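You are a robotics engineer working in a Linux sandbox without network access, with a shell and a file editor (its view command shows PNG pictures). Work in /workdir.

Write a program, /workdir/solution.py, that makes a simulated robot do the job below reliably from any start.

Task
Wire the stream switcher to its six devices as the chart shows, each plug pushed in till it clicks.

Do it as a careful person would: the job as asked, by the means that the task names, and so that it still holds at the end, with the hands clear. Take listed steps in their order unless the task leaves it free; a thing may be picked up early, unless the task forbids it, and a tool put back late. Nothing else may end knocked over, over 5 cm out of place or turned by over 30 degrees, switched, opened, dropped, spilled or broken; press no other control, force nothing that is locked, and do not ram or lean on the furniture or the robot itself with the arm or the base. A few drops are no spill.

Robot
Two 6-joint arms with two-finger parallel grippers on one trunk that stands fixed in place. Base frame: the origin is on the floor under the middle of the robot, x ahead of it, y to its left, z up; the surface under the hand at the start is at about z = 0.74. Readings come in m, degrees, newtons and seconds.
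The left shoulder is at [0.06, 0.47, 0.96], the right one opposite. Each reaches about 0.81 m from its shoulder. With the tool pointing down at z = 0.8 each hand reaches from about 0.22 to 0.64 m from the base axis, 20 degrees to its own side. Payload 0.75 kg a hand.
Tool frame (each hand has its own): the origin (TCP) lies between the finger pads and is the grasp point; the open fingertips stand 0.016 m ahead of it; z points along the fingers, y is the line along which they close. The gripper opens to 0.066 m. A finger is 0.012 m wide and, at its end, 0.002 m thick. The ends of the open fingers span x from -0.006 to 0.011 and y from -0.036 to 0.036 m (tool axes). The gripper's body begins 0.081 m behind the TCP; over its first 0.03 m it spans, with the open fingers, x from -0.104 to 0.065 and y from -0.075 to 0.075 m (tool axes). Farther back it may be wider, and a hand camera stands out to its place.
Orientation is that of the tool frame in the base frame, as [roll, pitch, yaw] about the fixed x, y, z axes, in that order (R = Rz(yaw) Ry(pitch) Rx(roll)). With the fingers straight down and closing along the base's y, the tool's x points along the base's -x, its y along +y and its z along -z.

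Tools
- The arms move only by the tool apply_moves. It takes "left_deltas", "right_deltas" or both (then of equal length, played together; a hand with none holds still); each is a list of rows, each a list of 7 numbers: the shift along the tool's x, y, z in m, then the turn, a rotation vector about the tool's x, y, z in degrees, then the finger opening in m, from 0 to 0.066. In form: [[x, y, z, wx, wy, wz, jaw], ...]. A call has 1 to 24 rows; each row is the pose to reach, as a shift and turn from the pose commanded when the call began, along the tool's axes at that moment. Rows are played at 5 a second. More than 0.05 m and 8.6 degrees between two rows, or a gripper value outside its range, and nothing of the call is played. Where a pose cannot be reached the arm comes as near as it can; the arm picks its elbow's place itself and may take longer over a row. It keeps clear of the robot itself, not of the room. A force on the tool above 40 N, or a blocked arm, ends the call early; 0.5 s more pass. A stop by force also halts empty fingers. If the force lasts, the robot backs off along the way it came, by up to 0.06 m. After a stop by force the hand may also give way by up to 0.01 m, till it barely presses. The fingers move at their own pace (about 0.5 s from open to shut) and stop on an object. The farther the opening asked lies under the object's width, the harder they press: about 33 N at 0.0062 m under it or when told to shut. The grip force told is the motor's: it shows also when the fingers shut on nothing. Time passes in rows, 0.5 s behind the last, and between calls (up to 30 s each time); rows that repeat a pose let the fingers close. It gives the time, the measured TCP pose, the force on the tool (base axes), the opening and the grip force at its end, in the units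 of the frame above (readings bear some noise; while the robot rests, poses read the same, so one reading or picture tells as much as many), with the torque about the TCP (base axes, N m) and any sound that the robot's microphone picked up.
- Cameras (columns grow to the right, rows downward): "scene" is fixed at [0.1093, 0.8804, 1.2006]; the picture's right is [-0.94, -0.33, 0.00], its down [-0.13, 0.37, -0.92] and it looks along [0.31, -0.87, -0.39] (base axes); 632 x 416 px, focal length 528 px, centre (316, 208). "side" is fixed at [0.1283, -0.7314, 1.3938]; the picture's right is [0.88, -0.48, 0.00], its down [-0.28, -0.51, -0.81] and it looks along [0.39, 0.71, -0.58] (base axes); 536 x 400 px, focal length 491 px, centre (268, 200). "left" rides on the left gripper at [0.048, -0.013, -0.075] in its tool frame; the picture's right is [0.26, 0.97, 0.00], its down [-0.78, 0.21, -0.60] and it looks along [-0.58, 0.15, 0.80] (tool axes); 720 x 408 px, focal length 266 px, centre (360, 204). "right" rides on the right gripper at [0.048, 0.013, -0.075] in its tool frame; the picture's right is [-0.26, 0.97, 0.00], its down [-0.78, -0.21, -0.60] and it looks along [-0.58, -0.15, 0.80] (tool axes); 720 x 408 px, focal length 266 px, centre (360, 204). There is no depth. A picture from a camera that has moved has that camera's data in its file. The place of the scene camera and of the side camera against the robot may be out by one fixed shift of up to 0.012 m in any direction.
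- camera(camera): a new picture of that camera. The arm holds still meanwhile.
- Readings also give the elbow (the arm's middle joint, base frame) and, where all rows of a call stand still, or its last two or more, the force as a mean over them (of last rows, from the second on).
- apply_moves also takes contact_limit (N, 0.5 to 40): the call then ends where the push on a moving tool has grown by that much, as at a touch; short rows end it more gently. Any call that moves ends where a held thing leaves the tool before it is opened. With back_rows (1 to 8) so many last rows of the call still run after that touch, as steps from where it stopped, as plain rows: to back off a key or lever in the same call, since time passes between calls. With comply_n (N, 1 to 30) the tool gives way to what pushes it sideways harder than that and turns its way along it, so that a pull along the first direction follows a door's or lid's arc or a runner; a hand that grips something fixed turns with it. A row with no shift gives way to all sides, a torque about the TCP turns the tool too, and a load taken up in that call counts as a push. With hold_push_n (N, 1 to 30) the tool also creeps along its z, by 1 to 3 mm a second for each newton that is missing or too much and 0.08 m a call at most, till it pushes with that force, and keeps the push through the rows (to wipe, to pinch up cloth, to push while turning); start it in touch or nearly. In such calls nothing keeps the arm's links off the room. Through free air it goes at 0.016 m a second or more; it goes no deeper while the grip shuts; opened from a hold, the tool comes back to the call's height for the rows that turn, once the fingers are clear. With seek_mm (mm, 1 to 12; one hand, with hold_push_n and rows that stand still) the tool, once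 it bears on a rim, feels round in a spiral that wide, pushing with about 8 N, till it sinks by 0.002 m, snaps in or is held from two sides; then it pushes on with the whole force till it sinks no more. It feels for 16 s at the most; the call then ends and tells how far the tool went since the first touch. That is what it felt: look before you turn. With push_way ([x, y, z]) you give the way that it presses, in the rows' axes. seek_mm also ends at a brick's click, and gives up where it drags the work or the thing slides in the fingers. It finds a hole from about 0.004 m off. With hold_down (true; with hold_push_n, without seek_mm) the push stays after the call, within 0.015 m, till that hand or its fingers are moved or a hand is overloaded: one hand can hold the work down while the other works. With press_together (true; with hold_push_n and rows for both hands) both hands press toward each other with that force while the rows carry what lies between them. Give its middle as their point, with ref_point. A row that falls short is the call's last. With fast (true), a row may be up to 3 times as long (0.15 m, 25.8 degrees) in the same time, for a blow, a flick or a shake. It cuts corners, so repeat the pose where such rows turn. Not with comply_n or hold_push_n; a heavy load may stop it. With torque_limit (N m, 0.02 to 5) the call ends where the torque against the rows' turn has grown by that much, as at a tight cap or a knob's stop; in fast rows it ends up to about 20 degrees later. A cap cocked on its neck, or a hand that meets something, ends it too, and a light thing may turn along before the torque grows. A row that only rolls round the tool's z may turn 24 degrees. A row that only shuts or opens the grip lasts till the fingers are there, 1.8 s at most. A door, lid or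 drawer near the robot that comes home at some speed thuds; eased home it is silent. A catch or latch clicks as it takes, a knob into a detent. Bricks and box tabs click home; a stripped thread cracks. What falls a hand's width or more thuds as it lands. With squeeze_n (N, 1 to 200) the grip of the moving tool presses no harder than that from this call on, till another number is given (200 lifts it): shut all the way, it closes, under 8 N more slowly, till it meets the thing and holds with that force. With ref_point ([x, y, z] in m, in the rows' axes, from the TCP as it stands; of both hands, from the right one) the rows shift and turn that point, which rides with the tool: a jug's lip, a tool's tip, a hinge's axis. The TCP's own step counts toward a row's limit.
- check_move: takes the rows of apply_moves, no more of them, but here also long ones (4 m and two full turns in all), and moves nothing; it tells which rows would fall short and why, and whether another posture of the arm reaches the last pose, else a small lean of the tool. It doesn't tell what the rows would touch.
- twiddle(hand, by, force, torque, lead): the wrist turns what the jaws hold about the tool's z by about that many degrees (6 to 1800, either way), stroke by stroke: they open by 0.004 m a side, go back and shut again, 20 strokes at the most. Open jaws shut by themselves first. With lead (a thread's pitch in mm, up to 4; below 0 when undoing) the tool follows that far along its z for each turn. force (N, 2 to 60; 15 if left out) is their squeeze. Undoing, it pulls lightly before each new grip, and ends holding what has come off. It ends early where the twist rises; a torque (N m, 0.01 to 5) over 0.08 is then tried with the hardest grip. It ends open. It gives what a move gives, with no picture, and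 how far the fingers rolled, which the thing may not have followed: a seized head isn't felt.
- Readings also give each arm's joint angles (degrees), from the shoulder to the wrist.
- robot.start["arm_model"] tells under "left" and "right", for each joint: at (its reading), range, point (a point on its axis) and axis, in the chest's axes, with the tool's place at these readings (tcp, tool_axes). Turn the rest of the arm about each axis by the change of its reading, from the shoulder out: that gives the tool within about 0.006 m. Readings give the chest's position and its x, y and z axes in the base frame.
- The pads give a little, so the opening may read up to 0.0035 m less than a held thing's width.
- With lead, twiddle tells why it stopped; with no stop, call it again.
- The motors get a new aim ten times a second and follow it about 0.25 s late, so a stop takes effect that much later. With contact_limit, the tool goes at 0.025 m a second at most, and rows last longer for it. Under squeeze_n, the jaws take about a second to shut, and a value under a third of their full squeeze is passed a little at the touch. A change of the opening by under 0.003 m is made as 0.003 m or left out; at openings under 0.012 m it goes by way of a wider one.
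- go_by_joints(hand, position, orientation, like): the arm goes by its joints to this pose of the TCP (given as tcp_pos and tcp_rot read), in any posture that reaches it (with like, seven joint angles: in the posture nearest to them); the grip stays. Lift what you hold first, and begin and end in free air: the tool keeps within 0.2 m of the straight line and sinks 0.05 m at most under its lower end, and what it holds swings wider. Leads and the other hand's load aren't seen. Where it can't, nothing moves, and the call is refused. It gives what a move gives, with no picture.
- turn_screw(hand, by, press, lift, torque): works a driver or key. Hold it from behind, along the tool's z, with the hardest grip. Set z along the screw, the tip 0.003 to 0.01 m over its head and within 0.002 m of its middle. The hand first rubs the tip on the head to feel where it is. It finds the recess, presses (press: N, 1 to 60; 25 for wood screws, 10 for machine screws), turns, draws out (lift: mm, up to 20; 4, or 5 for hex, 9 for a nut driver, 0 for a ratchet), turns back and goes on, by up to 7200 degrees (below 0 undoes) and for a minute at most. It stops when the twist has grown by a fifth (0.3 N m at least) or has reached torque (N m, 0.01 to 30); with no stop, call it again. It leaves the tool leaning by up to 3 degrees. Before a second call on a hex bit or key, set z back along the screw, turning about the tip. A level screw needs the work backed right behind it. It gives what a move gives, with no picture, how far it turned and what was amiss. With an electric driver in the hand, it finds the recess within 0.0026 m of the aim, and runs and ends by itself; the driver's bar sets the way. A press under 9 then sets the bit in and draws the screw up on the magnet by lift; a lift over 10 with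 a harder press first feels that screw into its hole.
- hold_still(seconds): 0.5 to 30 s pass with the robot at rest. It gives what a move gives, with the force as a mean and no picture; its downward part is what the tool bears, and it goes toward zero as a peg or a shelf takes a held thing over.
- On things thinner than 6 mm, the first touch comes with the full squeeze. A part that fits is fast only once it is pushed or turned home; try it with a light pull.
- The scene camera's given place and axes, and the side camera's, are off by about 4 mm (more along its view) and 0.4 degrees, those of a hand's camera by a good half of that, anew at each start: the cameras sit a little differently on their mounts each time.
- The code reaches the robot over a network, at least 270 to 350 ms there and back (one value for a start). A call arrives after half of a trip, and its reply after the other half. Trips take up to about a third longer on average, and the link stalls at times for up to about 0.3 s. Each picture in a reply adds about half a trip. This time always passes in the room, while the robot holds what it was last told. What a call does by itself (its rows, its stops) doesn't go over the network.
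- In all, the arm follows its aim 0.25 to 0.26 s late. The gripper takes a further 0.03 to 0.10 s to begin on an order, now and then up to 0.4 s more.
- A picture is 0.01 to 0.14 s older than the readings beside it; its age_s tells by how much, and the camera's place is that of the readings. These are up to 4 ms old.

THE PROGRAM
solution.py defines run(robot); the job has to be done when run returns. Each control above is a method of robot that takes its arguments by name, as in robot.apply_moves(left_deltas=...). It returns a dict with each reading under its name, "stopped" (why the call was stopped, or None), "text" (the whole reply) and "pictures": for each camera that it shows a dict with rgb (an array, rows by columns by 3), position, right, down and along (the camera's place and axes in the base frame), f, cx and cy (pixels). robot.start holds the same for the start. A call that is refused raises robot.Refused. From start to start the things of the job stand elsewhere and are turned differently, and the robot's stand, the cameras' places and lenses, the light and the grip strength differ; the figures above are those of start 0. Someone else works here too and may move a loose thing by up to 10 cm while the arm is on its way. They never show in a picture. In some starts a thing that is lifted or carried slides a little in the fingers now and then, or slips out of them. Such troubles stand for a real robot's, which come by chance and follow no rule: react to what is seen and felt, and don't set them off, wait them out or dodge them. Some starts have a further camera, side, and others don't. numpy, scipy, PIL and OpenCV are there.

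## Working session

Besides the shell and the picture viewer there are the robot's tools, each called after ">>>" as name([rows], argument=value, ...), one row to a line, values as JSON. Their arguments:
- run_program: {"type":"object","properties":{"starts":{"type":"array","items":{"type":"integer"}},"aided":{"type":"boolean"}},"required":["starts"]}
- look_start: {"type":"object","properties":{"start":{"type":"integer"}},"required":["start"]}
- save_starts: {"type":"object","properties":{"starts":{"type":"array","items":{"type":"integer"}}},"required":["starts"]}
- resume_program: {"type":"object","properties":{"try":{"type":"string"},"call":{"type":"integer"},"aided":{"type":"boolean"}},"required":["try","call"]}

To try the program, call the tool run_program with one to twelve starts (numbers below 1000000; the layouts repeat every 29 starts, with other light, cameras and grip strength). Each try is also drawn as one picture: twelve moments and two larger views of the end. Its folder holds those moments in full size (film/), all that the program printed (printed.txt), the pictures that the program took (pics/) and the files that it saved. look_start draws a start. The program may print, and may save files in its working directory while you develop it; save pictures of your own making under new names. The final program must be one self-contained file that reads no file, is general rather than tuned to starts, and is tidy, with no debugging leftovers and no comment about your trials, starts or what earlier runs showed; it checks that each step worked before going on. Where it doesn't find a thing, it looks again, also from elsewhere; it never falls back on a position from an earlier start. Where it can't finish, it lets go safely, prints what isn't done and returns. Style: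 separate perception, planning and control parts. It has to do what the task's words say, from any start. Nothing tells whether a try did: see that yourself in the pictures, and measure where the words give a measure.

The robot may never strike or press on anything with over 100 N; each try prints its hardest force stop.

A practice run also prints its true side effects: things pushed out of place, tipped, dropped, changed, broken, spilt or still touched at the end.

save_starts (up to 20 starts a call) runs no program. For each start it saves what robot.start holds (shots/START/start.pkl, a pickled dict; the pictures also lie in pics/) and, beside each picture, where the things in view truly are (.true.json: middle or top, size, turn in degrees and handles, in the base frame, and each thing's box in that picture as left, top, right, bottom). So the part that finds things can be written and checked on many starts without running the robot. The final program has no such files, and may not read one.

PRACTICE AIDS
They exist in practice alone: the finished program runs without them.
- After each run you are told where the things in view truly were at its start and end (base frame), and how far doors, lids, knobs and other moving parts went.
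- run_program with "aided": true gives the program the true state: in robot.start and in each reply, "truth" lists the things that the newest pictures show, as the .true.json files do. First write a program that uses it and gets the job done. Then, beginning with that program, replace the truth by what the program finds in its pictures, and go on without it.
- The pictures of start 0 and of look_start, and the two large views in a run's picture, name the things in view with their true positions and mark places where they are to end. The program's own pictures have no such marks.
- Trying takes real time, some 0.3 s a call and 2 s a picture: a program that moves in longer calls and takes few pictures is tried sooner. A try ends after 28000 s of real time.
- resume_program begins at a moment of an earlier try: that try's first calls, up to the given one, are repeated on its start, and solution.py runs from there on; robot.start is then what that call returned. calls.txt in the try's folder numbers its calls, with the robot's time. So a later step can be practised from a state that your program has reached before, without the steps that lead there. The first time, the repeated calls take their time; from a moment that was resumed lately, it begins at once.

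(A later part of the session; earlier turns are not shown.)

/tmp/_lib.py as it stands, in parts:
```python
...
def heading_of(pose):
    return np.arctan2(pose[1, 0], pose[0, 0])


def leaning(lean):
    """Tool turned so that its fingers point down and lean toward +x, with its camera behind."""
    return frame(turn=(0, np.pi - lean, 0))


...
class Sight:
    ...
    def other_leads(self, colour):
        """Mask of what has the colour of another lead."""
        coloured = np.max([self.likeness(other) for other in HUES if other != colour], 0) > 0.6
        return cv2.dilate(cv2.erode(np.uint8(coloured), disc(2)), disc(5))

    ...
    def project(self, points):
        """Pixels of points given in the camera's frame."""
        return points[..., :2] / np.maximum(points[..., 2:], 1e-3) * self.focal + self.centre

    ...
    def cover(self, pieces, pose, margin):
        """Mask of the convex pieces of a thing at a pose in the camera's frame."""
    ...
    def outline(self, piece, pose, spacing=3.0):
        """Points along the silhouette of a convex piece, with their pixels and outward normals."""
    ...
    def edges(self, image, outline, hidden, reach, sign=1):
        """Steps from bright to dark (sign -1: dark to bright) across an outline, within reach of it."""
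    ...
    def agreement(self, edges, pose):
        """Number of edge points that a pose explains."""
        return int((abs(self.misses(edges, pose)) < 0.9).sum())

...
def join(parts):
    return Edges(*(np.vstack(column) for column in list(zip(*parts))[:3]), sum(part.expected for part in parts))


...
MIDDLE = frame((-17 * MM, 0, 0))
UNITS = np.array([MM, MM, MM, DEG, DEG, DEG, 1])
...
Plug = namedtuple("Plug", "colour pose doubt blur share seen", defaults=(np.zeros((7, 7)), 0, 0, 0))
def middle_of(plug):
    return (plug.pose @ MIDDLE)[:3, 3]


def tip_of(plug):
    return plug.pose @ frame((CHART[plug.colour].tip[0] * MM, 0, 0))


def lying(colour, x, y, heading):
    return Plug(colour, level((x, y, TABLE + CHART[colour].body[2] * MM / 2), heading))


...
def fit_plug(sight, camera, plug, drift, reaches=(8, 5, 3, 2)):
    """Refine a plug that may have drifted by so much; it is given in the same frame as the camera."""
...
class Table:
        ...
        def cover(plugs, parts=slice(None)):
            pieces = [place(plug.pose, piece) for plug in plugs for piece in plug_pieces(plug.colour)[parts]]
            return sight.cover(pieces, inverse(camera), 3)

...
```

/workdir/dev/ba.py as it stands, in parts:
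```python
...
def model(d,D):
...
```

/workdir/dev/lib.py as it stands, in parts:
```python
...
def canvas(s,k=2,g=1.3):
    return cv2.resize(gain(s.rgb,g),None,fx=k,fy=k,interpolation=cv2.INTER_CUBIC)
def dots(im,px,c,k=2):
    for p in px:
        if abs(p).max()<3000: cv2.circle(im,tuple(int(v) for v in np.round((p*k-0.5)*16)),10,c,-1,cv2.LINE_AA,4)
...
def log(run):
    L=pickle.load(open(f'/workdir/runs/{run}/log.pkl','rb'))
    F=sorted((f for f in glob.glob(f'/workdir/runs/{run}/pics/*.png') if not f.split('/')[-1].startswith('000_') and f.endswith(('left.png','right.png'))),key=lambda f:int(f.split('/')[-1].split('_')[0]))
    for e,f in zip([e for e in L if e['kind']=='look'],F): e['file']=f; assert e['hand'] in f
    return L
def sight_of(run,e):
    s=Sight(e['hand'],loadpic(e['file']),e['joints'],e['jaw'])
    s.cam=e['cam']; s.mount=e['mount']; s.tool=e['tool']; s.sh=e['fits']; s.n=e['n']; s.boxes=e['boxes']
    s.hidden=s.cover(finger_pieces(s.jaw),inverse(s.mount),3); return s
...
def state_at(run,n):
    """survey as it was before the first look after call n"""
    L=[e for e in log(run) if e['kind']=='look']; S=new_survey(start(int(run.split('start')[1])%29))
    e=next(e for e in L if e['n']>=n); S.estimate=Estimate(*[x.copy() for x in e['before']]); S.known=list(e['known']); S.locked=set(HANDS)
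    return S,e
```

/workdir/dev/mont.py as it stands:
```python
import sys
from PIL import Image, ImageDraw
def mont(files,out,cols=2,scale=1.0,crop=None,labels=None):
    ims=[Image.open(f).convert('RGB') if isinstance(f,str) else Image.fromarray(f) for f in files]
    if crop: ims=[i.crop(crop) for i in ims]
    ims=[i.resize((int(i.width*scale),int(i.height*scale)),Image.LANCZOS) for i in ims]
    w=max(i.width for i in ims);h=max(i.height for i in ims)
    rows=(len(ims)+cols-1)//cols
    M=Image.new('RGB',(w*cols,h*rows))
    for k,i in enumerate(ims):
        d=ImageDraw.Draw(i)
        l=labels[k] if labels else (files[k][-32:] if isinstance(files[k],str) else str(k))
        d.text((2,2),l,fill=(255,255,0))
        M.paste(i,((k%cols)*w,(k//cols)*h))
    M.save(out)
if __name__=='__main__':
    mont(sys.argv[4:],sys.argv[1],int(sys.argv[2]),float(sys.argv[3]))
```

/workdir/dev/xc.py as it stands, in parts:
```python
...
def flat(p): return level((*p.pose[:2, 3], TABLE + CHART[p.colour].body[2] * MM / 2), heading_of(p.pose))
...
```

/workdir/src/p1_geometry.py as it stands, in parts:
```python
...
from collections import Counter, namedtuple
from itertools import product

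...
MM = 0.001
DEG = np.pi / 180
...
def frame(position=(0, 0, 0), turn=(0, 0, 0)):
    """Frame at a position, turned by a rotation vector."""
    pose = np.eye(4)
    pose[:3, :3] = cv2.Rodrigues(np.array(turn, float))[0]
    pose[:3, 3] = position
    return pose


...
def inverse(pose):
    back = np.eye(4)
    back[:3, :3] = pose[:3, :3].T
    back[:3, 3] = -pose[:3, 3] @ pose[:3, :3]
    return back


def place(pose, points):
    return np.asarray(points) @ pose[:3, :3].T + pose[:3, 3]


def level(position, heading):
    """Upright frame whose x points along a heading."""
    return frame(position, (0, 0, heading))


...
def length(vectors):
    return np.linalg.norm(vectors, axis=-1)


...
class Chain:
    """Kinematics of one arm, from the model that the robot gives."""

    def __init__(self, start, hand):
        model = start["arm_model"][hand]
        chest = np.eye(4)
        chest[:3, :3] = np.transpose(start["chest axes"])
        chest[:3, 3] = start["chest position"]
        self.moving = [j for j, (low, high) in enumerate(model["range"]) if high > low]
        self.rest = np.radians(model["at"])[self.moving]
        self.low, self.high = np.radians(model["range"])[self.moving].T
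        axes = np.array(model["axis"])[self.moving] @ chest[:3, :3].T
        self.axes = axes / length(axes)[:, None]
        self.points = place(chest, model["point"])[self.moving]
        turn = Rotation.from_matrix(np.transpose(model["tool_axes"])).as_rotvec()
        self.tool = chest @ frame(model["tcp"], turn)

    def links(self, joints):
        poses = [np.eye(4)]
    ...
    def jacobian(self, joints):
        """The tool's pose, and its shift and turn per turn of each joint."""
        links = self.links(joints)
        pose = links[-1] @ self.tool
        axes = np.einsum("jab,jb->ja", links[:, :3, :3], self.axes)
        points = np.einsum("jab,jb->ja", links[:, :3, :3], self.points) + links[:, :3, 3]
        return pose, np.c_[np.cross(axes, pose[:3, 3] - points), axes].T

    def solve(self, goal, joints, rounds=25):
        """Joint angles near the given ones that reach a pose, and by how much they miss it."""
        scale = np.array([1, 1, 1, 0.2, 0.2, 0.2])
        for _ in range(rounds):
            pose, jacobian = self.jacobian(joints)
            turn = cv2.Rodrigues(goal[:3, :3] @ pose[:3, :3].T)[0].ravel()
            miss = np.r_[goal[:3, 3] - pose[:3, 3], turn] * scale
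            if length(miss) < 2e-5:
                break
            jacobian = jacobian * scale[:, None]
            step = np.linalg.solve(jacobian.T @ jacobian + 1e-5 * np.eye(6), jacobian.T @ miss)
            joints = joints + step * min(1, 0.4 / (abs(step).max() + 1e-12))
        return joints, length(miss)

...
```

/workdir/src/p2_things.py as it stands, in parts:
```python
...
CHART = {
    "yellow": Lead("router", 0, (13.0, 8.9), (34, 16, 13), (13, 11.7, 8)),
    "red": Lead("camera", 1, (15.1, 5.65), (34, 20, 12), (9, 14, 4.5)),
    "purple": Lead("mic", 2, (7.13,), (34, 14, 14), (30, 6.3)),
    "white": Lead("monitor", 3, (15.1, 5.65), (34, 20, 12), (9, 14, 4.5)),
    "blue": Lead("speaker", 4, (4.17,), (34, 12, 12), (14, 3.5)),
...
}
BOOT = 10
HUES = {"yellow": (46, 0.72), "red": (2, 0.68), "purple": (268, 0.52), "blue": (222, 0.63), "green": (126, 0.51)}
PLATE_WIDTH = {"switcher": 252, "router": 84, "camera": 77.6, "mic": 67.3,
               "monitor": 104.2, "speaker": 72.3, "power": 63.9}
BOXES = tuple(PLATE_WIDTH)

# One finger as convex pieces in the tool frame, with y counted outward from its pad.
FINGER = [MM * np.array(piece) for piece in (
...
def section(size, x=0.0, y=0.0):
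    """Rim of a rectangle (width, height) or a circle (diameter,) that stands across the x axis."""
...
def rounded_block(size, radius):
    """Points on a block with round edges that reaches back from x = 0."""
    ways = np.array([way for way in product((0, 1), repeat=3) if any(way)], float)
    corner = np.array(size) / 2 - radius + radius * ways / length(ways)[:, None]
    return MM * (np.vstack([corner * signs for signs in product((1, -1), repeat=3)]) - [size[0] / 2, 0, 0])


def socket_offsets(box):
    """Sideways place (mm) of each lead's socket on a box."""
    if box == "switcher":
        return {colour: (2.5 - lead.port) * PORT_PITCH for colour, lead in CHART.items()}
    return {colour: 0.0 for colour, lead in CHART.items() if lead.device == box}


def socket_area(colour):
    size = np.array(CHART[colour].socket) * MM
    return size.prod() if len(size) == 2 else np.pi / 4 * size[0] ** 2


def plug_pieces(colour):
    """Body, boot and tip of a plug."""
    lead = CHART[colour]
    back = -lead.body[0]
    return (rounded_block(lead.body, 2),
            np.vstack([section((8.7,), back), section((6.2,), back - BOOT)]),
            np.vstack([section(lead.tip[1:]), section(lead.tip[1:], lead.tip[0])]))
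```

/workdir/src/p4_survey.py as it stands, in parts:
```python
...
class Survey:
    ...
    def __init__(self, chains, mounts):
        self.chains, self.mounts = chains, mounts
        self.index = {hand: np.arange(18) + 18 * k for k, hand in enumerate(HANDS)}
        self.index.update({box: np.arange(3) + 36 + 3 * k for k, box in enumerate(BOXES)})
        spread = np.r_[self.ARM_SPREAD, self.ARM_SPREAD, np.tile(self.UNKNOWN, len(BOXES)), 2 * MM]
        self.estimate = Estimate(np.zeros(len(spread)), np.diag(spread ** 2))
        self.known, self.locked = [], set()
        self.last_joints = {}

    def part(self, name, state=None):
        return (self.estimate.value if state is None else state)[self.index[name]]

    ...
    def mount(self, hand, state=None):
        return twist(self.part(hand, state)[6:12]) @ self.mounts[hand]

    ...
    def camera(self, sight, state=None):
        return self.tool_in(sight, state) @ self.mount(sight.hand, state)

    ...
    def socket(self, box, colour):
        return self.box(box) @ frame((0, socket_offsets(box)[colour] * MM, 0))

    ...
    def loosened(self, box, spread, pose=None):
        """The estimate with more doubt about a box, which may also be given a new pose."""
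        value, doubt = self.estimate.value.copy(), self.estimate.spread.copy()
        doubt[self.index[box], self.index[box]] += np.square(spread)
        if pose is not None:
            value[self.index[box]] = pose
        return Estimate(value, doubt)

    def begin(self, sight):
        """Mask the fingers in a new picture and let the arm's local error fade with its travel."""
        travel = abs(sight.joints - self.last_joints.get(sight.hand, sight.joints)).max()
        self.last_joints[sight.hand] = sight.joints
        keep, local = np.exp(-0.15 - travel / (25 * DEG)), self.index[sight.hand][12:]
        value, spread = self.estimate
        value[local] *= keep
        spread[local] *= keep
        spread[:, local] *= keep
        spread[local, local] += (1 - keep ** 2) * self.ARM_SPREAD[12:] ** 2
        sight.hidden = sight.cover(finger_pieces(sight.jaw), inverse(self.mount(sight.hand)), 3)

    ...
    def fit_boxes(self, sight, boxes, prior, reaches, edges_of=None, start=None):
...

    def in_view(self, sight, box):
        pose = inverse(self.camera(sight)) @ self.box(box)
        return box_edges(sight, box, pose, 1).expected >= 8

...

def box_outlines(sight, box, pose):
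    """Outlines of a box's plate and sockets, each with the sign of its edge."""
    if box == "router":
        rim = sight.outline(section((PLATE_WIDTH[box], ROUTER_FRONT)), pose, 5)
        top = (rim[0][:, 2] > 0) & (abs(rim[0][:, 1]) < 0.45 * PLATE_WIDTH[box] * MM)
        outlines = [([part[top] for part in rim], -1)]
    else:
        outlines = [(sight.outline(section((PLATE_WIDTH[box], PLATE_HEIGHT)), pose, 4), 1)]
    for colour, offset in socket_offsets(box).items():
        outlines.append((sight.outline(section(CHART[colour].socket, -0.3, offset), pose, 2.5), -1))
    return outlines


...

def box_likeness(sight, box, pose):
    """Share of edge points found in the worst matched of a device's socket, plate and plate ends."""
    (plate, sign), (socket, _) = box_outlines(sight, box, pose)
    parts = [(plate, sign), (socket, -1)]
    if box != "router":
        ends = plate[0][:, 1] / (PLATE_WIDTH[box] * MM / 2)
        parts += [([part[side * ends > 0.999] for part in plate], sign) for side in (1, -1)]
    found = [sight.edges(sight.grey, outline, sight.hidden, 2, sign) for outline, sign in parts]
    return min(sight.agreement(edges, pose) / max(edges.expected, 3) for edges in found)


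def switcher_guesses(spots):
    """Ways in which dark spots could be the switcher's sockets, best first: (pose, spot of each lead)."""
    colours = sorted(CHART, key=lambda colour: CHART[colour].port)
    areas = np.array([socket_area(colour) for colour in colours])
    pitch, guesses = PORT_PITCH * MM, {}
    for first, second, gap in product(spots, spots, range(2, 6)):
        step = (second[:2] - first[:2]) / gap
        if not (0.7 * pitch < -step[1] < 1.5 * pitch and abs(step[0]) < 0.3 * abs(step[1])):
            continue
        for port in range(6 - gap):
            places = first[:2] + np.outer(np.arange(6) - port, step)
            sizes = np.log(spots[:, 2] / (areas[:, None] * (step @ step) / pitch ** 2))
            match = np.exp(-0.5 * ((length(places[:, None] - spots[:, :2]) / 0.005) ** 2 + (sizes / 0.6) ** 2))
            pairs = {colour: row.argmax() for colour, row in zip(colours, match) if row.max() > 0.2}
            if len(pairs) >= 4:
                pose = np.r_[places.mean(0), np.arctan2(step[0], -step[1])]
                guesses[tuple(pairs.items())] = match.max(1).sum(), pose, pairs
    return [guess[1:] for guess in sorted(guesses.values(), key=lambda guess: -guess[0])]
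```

```bash
cd /workdir; python3 - <<'E'
import json,glob
for s in (3,22):
    T={}
    for f in glob.glob(f'/workdir/shots/{s}/pics/*.true.json'):
        for t in json.load(open(f))['things']: T[(t['name'],tuple(t.get('centre',t.get('top',[]))))]=t
    for k,t in T.items():
        if 'plug' not in k[0] and ('lead' not in k[0] or 'green' in k[0]): print(s,{a:b for a,b in t.items() if a!='box'})
E
grep -n "rail\|face" dev/t1[0-9].py | head; ls shots
```

```text
3 {'name': 'green lead', 'centre': [0.295, -0.139, 0.744], 'corners': [[0.387, -0.109, 0.746], [0.238, -0.099, 0.742], [0.238, -0.174, 0.742], [0.391, -0.18, 0.748]], 'top_z': 0.748}
22 {'name': 'green lead', 'centre': [0.356, -0.232, 0.743], 'corners': [[0.308, -0.186, 0.742], [0.29, -0.26, 0.742], [0.445, -0.278, 0.746], [0.454, -0.208, 0.746]], 'top_z': 0.746}
0
1
10
11
12
13
14
15
16
17
18
19
2
20
21
22
23
24
25
26
27
28
3
4
5
6
7
8
9
```

```bash
cd /workdir; cp -r src old/src_014; python3 - <<'E'
import re
def sub(path, old, new):
    s=open(path).read(); assert s.count(old)==1,(path,old[:60],s.count(old)); open(path,'w').write(s.replace(old,new))
p='src/p1_geometry.py'
sub(p,'''    """Kinematics of one arm, from the model that the robot gives."""
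''','''    """Kinematics of one arm, from the model that the robot gives."""

    USUAL = np.radians([0, 20, 70, 0, 60, 0])
''')
sub(p,'''        self.tool = chest @ frame(model["tcp"], turn)
''','''        self.tool = chest @ frame(model["tcp"], turn)
        self.senses = np.sign(self.jacobian(self.USUAL)[1][5])
''')
sub(p,'''    def solve(self, goal, joints, rounds=25):''','''    def posture(self, pose):
        """Joint angles of the usual posture, swung and rolled toward a pose."""
        swing = np.arctan2(*(pose[:2, 3] - self.points[0, :2])[::-1])
        roll = np.arctan2(-pose[0, 1], pose[1, 1]) - swing
        return self.USUAL + self.senses * [swing, 0, 0, 0, 0, roll]

    def solve(self, goal, joints, rounds=25):''')
sub(p,'from itertools import product','from itertools import permutations, product')

p='src/p2_things.py'
sub(p,'''BOOT = 10
''','''BODY, BOOT, CORD = 34, 10, 405
''')
sub(p,'''BOXES = tuple(PLATE_WIDTH)
''','''BOXES = tuple(PLATE_WIDTH)
SOCKETS = [(box, colour) for colour, lead in CHART.items() for box in ("switcher", lead.device)]
''')
sub(p,'''    lead = CHART[colour]
    back = -lead.body[0]
    return (rounded_block(lead.body, 2),
            np.vstack([section((8.7,), back), section((6.2,), back - BOOT)]),
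''','''    lead = CHART[colour]
    return (rounded_block(lead.body, 2),
            np.vstack([section((8.7,), -BODY), section((6.2,), -BODY - BOOT)]),
''')
open(p,'a').write('''

def tip_length(colour):
    return CHART[colour].tip[0] * MM


def body_width(colour):
    return CHART[colour].body[1] * MM
''')

p='src/p4_survey.py'
sub(p,'''        self.known, self.locked = [], set()
''','''        self.known, self.locked, self.filled = [], set(), set()
''')
sub(p,'''    def begin(self, sight):''','''    def filled_mask(self, sight):
        """Mask of the plugs that are in their sockets."""
        pieces = [place(self.socket(box, colour), piece) for box, colour in self.filled
                  for piece in plug_pieces(colour)[:2]]
        return sight.cover(pieces, inverse(self.camera(sight)), 4)

    def begin(self, sight):''')
s=open(p).read()
a=s.index('    def in_view(self'); b=s.index('def box_outlines')
s=s[:a]+'''    def tally(self, sight, box, state=None):
        """Edge points found and expected on a box's sockets, on its plate's long edges and on its two ends."""
        pose = inverse(self.camera(sight, state)) @ self.box(box, state)
        (plate, sign), *sockets = box_outlines(sight, box, pose)
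        ends = np.trunc(1.001 * plate[0][:, 1] / (PLATE_WIDTH[box] * MM / 2))
        found = [join([sight.edges(sight.grey, outline, sight.hidden, 2, -1) for outline, _ in sockets])]
        found += [sight.edges(sight.grey, [part[ends == end] for part in plate], sight.hidden, 2, sign)
                  for end in (0, 1, -1)]
        return np.array([(sight.agreement(edges, pose), edges.expected) for edges in found]).T

    def share(self, sight, box, state=None):
        """How well a box fits a picture, from 0 to 1; its many long edges do not outweigh the rest."""
        good, expected = self.tally(sight, box, state)
        weights = np.minimum(expected, (20, 25, 7, 7))
        return weights @ (good / np.maximum(expected, 1)) / max(weights.sum(), 7)

    def update(self, sight):
        """Refine everything from the known boxes in a picture; returns how well each one fits."""
        counts = {box: self.tally(sight, box)[1].sum() for box in self.known}
        boxes = [box for box in self.known if counts[box] >= 8]
        shares = {}
        while boxes:
            estimate, _ = self.fit_boxes(sight, boxes, self.estimate, (6, 3, 2))
            shares.update({box: self.share(sight, box, estimate.value) for box in boxes})
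            worst = min(boxes, key=shares.get)
            if shares[worst] > 0.7:
                self.estimate = estimate
                break
            boxes.remove(worst)
        for box in shares:
            if shares[box] < 0.8 and counts[box] >= 25:
                shares[box] = self.refind(sight, box, max(0.85, shares[box] + 0.15)) or shares[box]
        return shares

    def follow(self, sight, box, moves, spread, least=0.55):
        """Find a box that may have made one of some moves (x, y, heading); returns how well it fits, or 0."""
        best = least, None
        for move in moves:
            prior = self.loosened(box, spread, self.part(box) + move)
            estimate, [(good, _)] = self.fit_boxes(sight, [box], prior, (7, 4, 2.5, 2))
            share = self.share(sight, box, estimate.value) * (good >= 7)
            if share > best[0] + 0.05 * (best[1] is not None):
                best = share, estimate
            if share > 0.95:
                break
        if best[1] is None:
            return 0
        self.estimate = best[1]
        return best[0]

    def refind(self, sight, box, least):
        """Look for a box round its last place, and wherever a dark spot could be one of its open sockets."""
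        moves = [(x * MM, y * MM, 0) for x, y in product((0, 9, -9, 18), (0, 5, -5, 11, -11))]
        spots, here = self.spots(sight), self.part(box)
        for colour, offset in socket_offsets(box).items():
            for (x, y, area, *_), heading in product(spots, (here[2], 0, 10 * DEG, -10 * DEG)):
                move = np.r_[place(level((x, y, 0), heading), (0, -offset * MM, 0))[:2], heading] - here
                if ((box, colour) not in self.filled and abs(np.log(area / socket_area(colour))) < 0.6
                        and length(move[:2]) < 0.07 and abs(move[1]) < 0.035):
                    moves.append(move)
        return self.follow(sight, box, moves, (3 * MM, 3 * MM, 4 * DEG), least)

    def discover(self, sight, boxes):
        """Look for devices by their socket and plate, anywhere along the switcher's row."""
        spots = self.spots(sight)
        for box in boxes:
            colour, = socket_offsets(box)
            row = self.part("switcher")
            taken = [(self.box(other)[1, 3], PLATE_WIDTH[other] * MM / 2) for other in self.known]
            best = 0.8, None
            for x, y, area, *_ in spots:
                if abs(x - row[0]) > 0.13 or abs(np.log(area / socket_area(colour))) > 0.6:
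                    continue
                if any(abs(y - middle) < half for middle, half in taken):
                    continue
                estimate, _ = self.fit_boxes(sight, [box], self.loosened(box, self.UNKNOWN, (x, y, 0)), (5, 3, 2))
                good, expected = self.tally(sight, box, estimate.value)[:, :2 if box == "router" else 4]
                best = max(best, ((good / np.maximum(expected, 3)).min(), estimate), key=lambda entry: entry[0])
            if best[1] is not None:
                self.estimate = best[1]
                self.known.append(box)


'''+s[b:]
a=s.index('def box_likeness'); b=s.index('def switcher_guesses')
s=s[:a]+s[b:]
open(p,'w').write(s)
E
cd dev; cat > t20.py <<'E'
from lib import *
# replay the survey on a logged run with the new update; print shares
run=sys.argv[1]; lo,hi=map(int,sys.argv[2:4])
LL=log(run); L=[e for e in LL if e['kind']=='look']
seated=set()
for e in L:
    if 'seated' in e: seated=e['seated']
    if not lo<=e['n']<=hi or not e.get('scan'): continue
    S,_=state_at(run,e['n']); S.filled=set(seated); s=sight_of(run,e); S.last_joints[s.hand]=s.joints+1; S.begin(s)
    b0={b:S.part(b).copy() for b in S.known}
    s.hidden=s.hidden|s.other_leads(None)|S.filled_mask(s)
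    t=time.time(); sh=S.update(s)
    print(e['n'],f'{time.time()-t:.2f}s',' '.join(f"{b[:3]} {v:.2f}({e['fits'].get(b,-1):.2f})"+(str(((S.part(b)-b0[b])*[1e3,1e3,57.3]).round(1)) if abs(S.part(b)-b0[b])[:2].max()>0.0015 else '') for b,v in sh.items()))
E
python3 t20.py 014_start17 0 1000; python3 t20.py 014_start0 0 1000
```

```text
17 0.04s swi 1.00(1.00) mic 1.00(1.00)
19 0.05s swi 1.00(1.00) cam 1.00(1.00) mic 1.00(1.00)
21 0.04s rou 1.00(1.00) cam 1.00(1.00)
35 0.04s swi 1.00(1.00) mon 1.00(1.00)
37 0.04s mon 1.00(1.00) spe 1.00(1.00) pow 1.00(1.00)
39 0.04s spe 1.00(1.00) pow 1.00(1.00)
76 0.04s cam 0.98(0.98) mic 1.00(1.00)
118 0.05s mon 1.00(1.00) spe 1.00(1.00) pow 1.00(1.00)
186 0.17s swi 1.00(0.69)[ 1.1  7.  -0.4] mon 1.00(1.00) spe 1.00(1.00)
225 0.20s mon 1.00(1.00) spe 1.00(1.00) pow 1.00(0.50)[  0.8 -11.9   2.3]
227 0.64s mon 1.00(1.00) spe 1.00(1.00) pow 0.94(0.53)[  0.7 -12.1   2.2]
259 0.14s mon 1.00(1.00) spe 1.00(1.00) pow 1.00(0.10)[ -5.7  12.  -12.5]
295 0.04s swi 1.00(1.00) mic 1.00(1.00)
312 0.04s swi 1.00(1.00) mic 1.00(1.00)
329 0.05s swi 1.00(1.00) cam 1.00(1.00) mic 1.00(1.00)
347 0.20s swi 1.00(0.74)[-0.6 -9.8  0. ]
530 0.06s rou 0.08(0.05) cam 1.00(1.00) mic 1.00(1.00)
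573 0.11s swi 1.00(0.81)[-0.  -5.9 -0.1] mic 1.00(1.00)[-1.6  0.5  0.7]
690 0.80s swi 0.07(0.09)
716 0.74s swi 0.07(0.06) mon 0.86(0.86)
742 0.86s swi 0.89(0.11)[-62.2  -5.6  -0.4] cam 1.00(1.00) mic 0.97(0.97)
780 0.78s swi 1.00(0.04)[-63.6  -6.8  -0.1] mon 0.96(0.96)
796 1.09s swi 0.91(0.12)[-58.7  21.3  -7.3]
821 1.10s swi 0.21(0.17) mic 1.00(1.00)
851 0.87s swi 0.08(0.11) mic 1.00(1.00)
981 0.81s swi 0.26(0.27) mic 0.33(0.42)
17 0.03s swi 1.00(1.00)
19 0.04s swi 1.00(1.00) cam 1.00(1.00) mic 1.00(1.00)
21 0.03s rou 1.00(1.00) cam 1.00(1.00)
23 0.03s rou 1.00(1.00)
37 0.07s swi 1.00(1.00) mon 1.00(1.00)
39 0.04s mon 1.00(1.00) spe 1.00(1.00)
41 0.03s spe 1.00(1.00) pow 1.00(1.00)
50 0.04s spe 1.00(1.00) pow 0.98(0.98)
87 0.03s spe 1.00(1.00) pow 1.00(1.00)
124 0.04s mon 1.00(1.00) spe 1.00(1.00)
166 0.04s swi 1.00(1.00) mon 1.00(1.00)
182 0.04s swi 1.00(1.00) mon 1.00(1.00)
196 0.03s rou 1.00(1.00) cam 1.00(1.00)
242 0.03s cam 1.00(1.00) mic 1.00(1.00)
284 0.04s swi 1.00(1.00) mic 1.00(1.00)
301 0.04s swi 1.00(1.00) mic 1.00(1.00)
340 0.05s swi 1.00(1.00) cam 1.00(1.00) mic 1.00(1.00)
342 0.04s rou 1.00(0.87) cam 1.00(1.00)
395 0.04s swi 1.00(1.00) mon 1.00(0.74)
449 0.04s swi 1.00(1.00) mon 1.00(0.79)
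452 0.03s rou 1.00(0.83)
542 0.03s rou 1.00(0.79)
594 0.07s swi 1.00(1.00) mic 0.64(0.64)
727 0.05s swi 1.00(1.00) mic 1.00(1.00)
797 0.04s swi 1.00(1.00) mon 1.00(0.77)
799 0.04s swi 1.00(0.81) mon 1.00(0.72)
801 0.03s mon 1.00(0.78) spe 1.00(1.00)
803 0.14s spe 1.00(1.00) pow 1.00(0.65)[ 0.4 -6.8  1.5]
806 0.07s swi 1.00(0.82) mic 0.57(0.67)
808 0.05s swi 1.00(1.00) cam 0.97(0.97) mic 0.84(0.76)
810 0.04s rou 1.00(0.81) cam 1.00(1.00)
812 0.14s swi 1.00(0.82) cam 1.00(1.00) mic 1.00(0.63)[-0.3  4.1  0.3]
814 0.05s swi 1.00(1.00) cam 1.00(1.00) mic 0.81(0.69)
816 0.04s rou 1.00(0.93) cam 1.00(1.00)
819 0.04s swi 1.00(1.00) mon 1.00(0.79) spe 1.00(1.00)
821 0.15s mon 1.00(0.72) spe 1.00(1.00) pow 1.00(0.59)[ 0.3 -6.3  2.2]
823 0.13s spe 1.00(1.00) pow 1.00(0.63)[ 0.3 -6.6  0.9]
825 0.06s swi 1.00(1.00) mon 1.00(0.79) spe 1.00(1.00)
827 0.16s mon 1.00(1.00) spe 1.00(1.00) pow 1.00(0.65)[ 0.1 -6.2  1.4]
830 0.16s swi 1.00(1.00) cam 1.00(1.00) mic 1.00(0.71)[-0.2  4.   0. ]
832 0.05s rou 1.00(1.00) cam 1.00(1.00) mic 0.80(0.81)
834 0.03s rou 1.00(0.82) cam 1.00(1.00)
836 0.10s swi 1.00(0.77) mic 1.00(0.69)[ 0.1  3.9 -0.2]
838 0.08s swi 1.00(1.00) cam 0.97(0.97) mic 0.80(0.68)
840 0.08s rou 1.00(0.92) cam 1.00(1.00) mic 0.50(0.50)
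843 0.04s swi 1.00(0.83) mon 1.00(0.78)
845 0.06s mon 1.00(0.79) spe 1.00(1.00) pow 0.59(0.60)
847 0.10s spe 1.00(1.00) pow 1.00(0.65)[-0.  -6.2  0.9]
849 0.03s swi 1.00(1.00) mon 1.00(0.77)
851 0.06s mon 1.00(0.70) spe 1.00(1.00) pow 0.56(0.62)
853 0.09s spe 1.00(1.00) pow 1.00(0.68)[ 0.1 -6.4  0.5]
856 0.11s swi 1.00(1.00) mic 1.00(0.75)[ 0.1  3.7 -0.3]
858 0.04s cam 1.00(0.92) mic 0.82(0.71)
860 0.04s rou 1.00(0.87) cam 1.00(1.00)
```

```bash
cd /workdir; python3 - <<'E'
def sub(path, old, new):
    s=open(path).read(); assert s.count(old)==1,(path,old[:60],s.count(old)); open(path,'w').write(s.replace(old,new))
p='src/p4_survey.py'
sub(p,'if shares[worst] > 0.7:','if shares[worst] > 0.8:')
sub(p,'''            if shares[box] < 0.8 and counts[box] >= 25:
                shares[box] = self.refind(sight, box, max(0.85, shares[box] + 0.15)) or shares[box]''','''            if shares[box] < 0.88 and counts[box] >= 20:
                shares[box] = self.refind(sight, box, max(0.9, shares[box] + 0.1)) or shares[box]''')
sub(p,'and length(move[:2]) < 0.07 and abs(move[1]) < 0.035):','and abs(move[0]) < 0.09 and abs(move[1]) < 0.035):')
E
cd dev; cat > t21.py <<'E'
from lib import *
# held fits: tight vs loose on logged pinch pictures and later ones
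def squared(plug):
    m=(plug.pose@MIDDLE)[:3,3]; a=plug.pose[:3,0]
    R=np.eye(4); ang=np.arctan2(a[2],-a[0]); R=inverse(leaning(ang)); R[:3,3]=[m[0],0,m[2]]
    return plug._replace(pose=R@inverse(MIDDLE))
def pit(p): a=p.pose[:3,0]; return np.degrees(np.arctan2(a[2],-a[0]))
G=UNITS*[3,0.6,0.4,1.2,0.8,1.5,0.3]; LO=UNITS*[4,0.6,3,1.2,6,1.5,0.3]
for run in sys.argv[1:]:
  prev=None; L=[e for e in log(run) if e['kind']=='look']; k=9
  for e in L:
    if 'held' not in e and e['jaw']<0.0205 and e['jaw']>0.005 and e['plugs'] and not e.get('scan'):
        s=sight_of(run,e); c,T=e['plugs'][-1]; old=Plug(c,s.mount@T)
        pc,pT=prev['plugs'][-1]; W=prev['cam']@pT; seen=Plug(c,W); flat=lying(c,*W[:2,3],heading_of(W))
        g=squared(flat._replace(pose=inverse(s.tool)@flat.pose))
        t=fit_plug(s,s.mount,g,G,(10,6,4,3,2))
        ls=[fit_plug(s,s.mount,g._replace(pose=g.pose@MIDDLE@frame(turn=(0,a*DEG,0))@inverse(MIDDLE)),LO,(10,6,4,3,2)) for a in (0,-6,6)]
        l=max(ls,key=lambda p:p.share)
        def dz(p):
            d=tip_of(p)[:3,3]-tip_of(t)[:3,3]; ray=tip_of(t)[:3,3]-s.mount[:3,3]; ray/=length(ray); up=t.pose[:3,2]; ax=t.pose[:3,0]
            al=d@ax/(ray@ax); return f"along{al*1e3:5.1f} perp{(d-al*ray)@up*1e3:5.1f} z{d@up*1e3:5.1f} y{d[1]*1e3:5.1f}"
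        a=W[:3,0]
        print(f"{e['n']:4d} {c[:3]} seen dz{(middle_of(seen)[2]-middle_of(flat)[2])*1e3:4.1f} p{-np.degrees(np.arcsin(a[2])):5.1f} | tight s{t.share:.2f} b{t.blur:5.2f} dp{pit(t)-pit(g):5.1f} y{t.pose[1,3]*1e3:4.1f}| loose s{l.share:.2f} b{l.blur:5.2f} dp{pit(l)-pit(g):5.1f} {dz(l)} | old {dz(old)}")
    prev=e
E
python3 t21.py 014_start0 014_start17
```

```text
  58 blu seen dz 0.5 p  1.4 | tight s1.00 b-0.01 dp  0.0 y 0.0| loose s1.00 b-0.03 dp  0.2 along -0.2 perp -0.0 z  0.0 y  0.0 | old along  0.0 perp -0.0 z -0.0 y  0.0
  94 blu seen dz-0.6 p  0.3 | tight s0.94 b-0.18 dp -0.6 y-0.5| loose s0.97 b-0.16 dp -3.3 along  1.8 perp  0.8 z  0.1 y  0.1 | old along  0.0 perp -0.0 z -0.0 y -0.1
 132 gre seen dz-0.1 p  1.0 | tight s0.93 b-0.30 dp -0.2 y-0.4| loose s0.91 b-0.13 dp -1.5 along  1.3 perp  0.2 z -0.5 y -0.1 | old along -0.0 perp -0.0 z  0.0 y -0.0
 203 yel seen dz 1.5 p  0.5 | tight s1.00 b 0.42 dp -0.3 y-0.5| loose s1.00 b 0.01 dp  0.6 along -1.8 perp  0.0 z  1.0 y -0.2 | old along  0.0 perp -0.0 z -0.0 y -0.0
 249 yel seen dz 0.8 p  0.9 | tight s1.00 b 0.18 dp  0.1 y-0.1| loose s1.00 b-0.01 dp  0.4 along -0.9 perp -0.0 z  0.4 y -0.1 | old along  0.0 perp  0.0 z  0.0 y -0.0
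 291 whi seen dz 0.7 p  1.0 | tight s0.84 b 0.38 dp -0.2 y-0.2| loose s0.84 b 0.05 dp  0.2 along -1.6 perp  0.1 z  0.8 y -0.2 | old along  0.0 perp -0.0 z -0.0 y -0.0
 310 whi seen dz 0.6 p 19.3 | tight s1.00 b 0.32 dp  0.1 y 0.3| loose s1.00 b 0.05 dp  0.3 along -1.1 perp  0.1 z  0.6 y  0.2 | old along -0.1 perp  0.0 z  0.0 y  0.0
 349 red seen dz 0.1 p  0.4 | tight s1.00 b 0.10 dp -0.9 y-0.4| loose s1.00 b 0.01 dp -1.1 along -0.2 perp  0.1 z  0.2 y -0.0 | old along  0.0 perp -0.0 z -0.0 y -0.0
 405 red seen dz 0.4 p  0.8 | tight s0.97 b 0.32 dp -0.7 y 0.7| loose s0.97 b-0.04 dp -0.6 along -1.3 perp  0.2 z  0.7 y -0.2 | old along  0.0 perp -0.0 z -0.0 y  0.1
 456 pur seen dz-0.1 p  5.0 | tight s0.85 b-0.15 dp  0.3 y 1.9| loose s0.82 b-0.23 dp  2.4 along -0.4 perp -1.2 z -1.1 y -0.1 | old along  1.0 perp -2.4 z -2.9 y  0.2
 464 pur seen dz 0.2 p  4.0 | tight s0.88 b-0.29 dp  0.5 y 0.4| loose s1.00 b-0.08 dp  7.8 along  0.0 perp -4.6 z -4.6 y -0.1 | old along -2.1 perp  0.0 z  0.8 y -5.6
 549 pur seen dz-0.3 p  0.0 | tight s1.00 b-0.04 dp -0.4 y 0.1| loose s1.00 b 0.00 dp -1.3 along  0.7 perp  0.5 z  0.2 y  0.0 | old along -0.0 perp -0.0 z -0.0 y  0.0
 602 pur seen dz 1.6 p  7.8 | tight s0.61 b-0.39 dp  2.4 y 0.6| loose s0.94 b 0.02 dp  7.1 along -1.9 perp -3.1 z -2.5 y  0.1 | old along -1.3 perp  0.8 z  1.3 y  0.2
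 740 whi seen dz-1.6 p -2.3 | tight s1.00 b 0.35 dp -0.3 y-0.1| loose s1.00 b 0.12 dp -0.4 along -1.0 perp  0.1 z  0.4 y  0.1 | old along  0.0 perp -0.0 z -0.0 y -0.0
  48 yel seen dz 0.9 p  0.6 | tight s1.00 b 0.37 dp -0.7 y-0.6| loose s1.00 b 0.03 dp -0.2 along -1.4 perp  0.1 z  0.8 y -0.2 | old along  0.1 perp -0.0 z -0.1 y -0.0
  84 yel seen dz 1.3 p  1.7 | tight s0.93 b 0.11 dp -0.1 y-0.9| loose s1.00 b-0.06 dp  0.5 along -1.1 perp -0.1 z  0.5 y -0.1 | old along -0.0 perp  0.0 z  0.0 y -0.1
 125 gre seen dz-2.0 p -3.4 | tight s0.84 b-0.21 dp -0.9 y-0.6| loose s0.84 b-0.16 dp -2.2 along  1.1 perp  0.3 z -0.2 y -0.1 | old along  0.1 perp -0.0 z -0.1 y -0.2
 193 gre seen dz-0.5 p  0.4 | tight s1.00 b-0.08 dp  0.2 y-0.0| loose s1.00 b-0.03 dp  0.2 along  0.2 perp -0.0 z -0.1 y -0.0 | old along  0.0 perp  0.0 z  0.0 y -0.0
 234 blu seen dz 0.5 p  1.4 | tight s1.00 b-0.13 dp -0.2 y 0.1| loose s1.00 b-0.10 dp -0.8 along  0.7 perp  0.2 z -0.1 y -0.0 | old along  0.1 perp -0.0 z -0.0 y  0.0
 266 blu seen dz-0.4 p  0.5 | tight s1.00 b-0.13 dp -0.0 y 0.2| loose s1.00 b-0.04 dp -0.5 along  0.9 perp  0.1 z -0.3 y -0.1 | old along -0.0 perp  0.0 z  0.0 y  0.0
 302 whi seen dz 0.4 p  1.1 | tight s0.80 b 0.19 dp -0.5 y-0.6| loose s0.80 b 0.04 dp -0.6 along -0.5 perp  0.1 z  0.3 y -0.1 | old along  0.0 perp -0.0 z -0.0 y -0.0
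 319 whi seen dz 0.3 p  0.8 | tight s0.95 b 0.23 dp -0.0 y-0.7| loose s0.95 b-0.03 dp  0.1 along -1.0 perp  0.1 z  0.5 y -0.1 | old along  0.0 perp -0.0 z -0.0 y -0.0
 336 whi seen dz 0.3 p  0.8 | tight s0.87 b 0.24 dp  0.1 y 0.3| loose s0.87 b 0.05 dp  0.4 along -0.9 perp  0.0 z  0.4 y -0.1 | old along -0.0 perp -0.0 z -0.0 y  0.1
 351 pur seen dz 0.4 p  0.6 | tight s0.86 b-0.19 dp  0.2 y 0.4| loose s0.89 b-0.11 dp  0.4 along  0.2 perp -0.3 z -0.4 y  0.0 | old along -0.0 perp  0.1 z  0.1 y -0.1
 357 pur seen dz-0.0 p  0.1 | tight s0.77 b 0.80 dp -1.2 y 0.6| loose s0.93 b 0.05 dp -0.5 along -3.6 perp  0.5 z  2.3 y -0.7 | old along -0.1 perp -0.0 z  0.0 y -0.1
 537 pur seen dz 0.1 p  0.6 | tight s1.00 b-0.04 dp  0.3 y-0.2| loose s1.00 b 0.02 dp  0.5 along  0.2 perp -0.1 z -0.2 y  0.0 | old along  0.0 perp -0.0 z -0.0 y  0.0
 582 pur seen dz 1.0 p  6.3 | tight s0.76 b-0.56 dp  1.8 y 0.4| loose s0.83 b-0.25 dp  0.6 along  3.4 perp  0.3 z -0.8 y  1.0 | old along -0.0 perp -0.1 z -0.1 y -0.1
 699 whi seen dz 0.6 p  1.0 | tight s1.00 b 0.05 dp  0.3 y 0.2| loose s1.00 b 0.05 dp  0.3 along -0.0 perp -0.0 z -0.0 y -0.0 | old along -0.0 perp  0.0 z  0.0 y -0.0
 722 pur seen dz13.5 p -8.4 | tight s0.50 b-0.79 dp  1.0 y-2.4| loose s0.61 b-0.11 dp 17.9 along  0.3 perp-11.8 z-11.9 y  4.8 | old along-11.5 perp 19.7 z 25.2 y  4.8
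 725 pur seen dz21.8 p -3.0 | tight s0.17 b 0.19 dp  0.3 y 1.0| loose s0.36 b 0.04 dp 14.6 along -6.1 perp-13.0 z-10.1 y -1.4 | old along -6.9 perp 20.7 z 23.9 y -0.0
 750 red seen dz-0.5 p  0.5 | tight s1.00 b-0.05 dp -0.2 y-0.3| loose s1.00 b 0.04 dp -0.3 along  0.4 perp -0.0 z -0.2 y  0.0 | old along -0.0 perp  0.0 z  0.0 y -0.0
 804 red seen dz-1.0 p  4.4 | tight s0.76 b-0.16 dp  1.7 y 0.1| loose s0.81 b 0.03 dp  3.0 along  0.1 perp -0.6 z -0.7 y  0.0 | old along  0.0 perp  0.0 z  0.0 y -0.0
 835 red seen dz 0.2 p  0.6 | tight s1.00 b-0.00 dp -1.1 y-0.4| loose s1.00 b-0.17 dp -1.8 along  0.1 perp  0.3 z  0.2 y  0.0 | old along -4.8 perp -0.1 z  2.0 y -1.6
 861 red seen dz 0.2 p -0.7 | tight s0.92 b-0.00 dp -0.2 y-0.9| loose s0.96 b-0.01 dp -0.7 along  0.6 perp  0.2 z -0.1 y  0.2 | old along -0.0 perp  0.0 z  0.1 y -0.2
 990 pur seen dz24.0 p -1.7 | tight s0.31 b 0.19 dp -0.4 y 3.2| loose s0.37 b-0.26 dp-20.1 along-14.6 perp 12.7 z 19.8 y -0.8 | old along -6.6 perp 21.8 z 25.1 y -4.0
```

```bash
cd /workdir/dev; cat > zoom2.py <<'E'
from lib import *
ims=[];lb=[]
for arg in sys.argv[1:]:
    run,ns=arg.split(':'); L=[e for e in log(run) if e['kind']=='look']
    for n in ns.split(','):
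        e=next(e for e in L if e['n']>=int(n))
        s=sight_of(run,e); g=min(2.5,190/np.percentile(s.grey,85)); k=3; im=canvas(s,k,g)
        for c,T in e.get('plugs',[])[-1:]:
            for pc in plug_pieces(c): dots(im,s.outline(pc,T,6)[1],(0,255,255),k)
            m=s.project(place(T,(-0.008,0,0)))
        x,y=int(m[0]*k),int(m[1]*k)
        ims.append(np.ascontiguousarray(im[max(0,y-210):y+170,x-120:x+120][::-1,::-1])); lb.append(run[9:]+' '+str(e['n']))
mont(ims,'/workdir/view/a.png',7,1,labels=lb)
E
python3 zoom2.py 014_start17:577,582,585,587,589,537,540 014_start0:598,602,605,607,609,549,552
```

```text
(no output)
```

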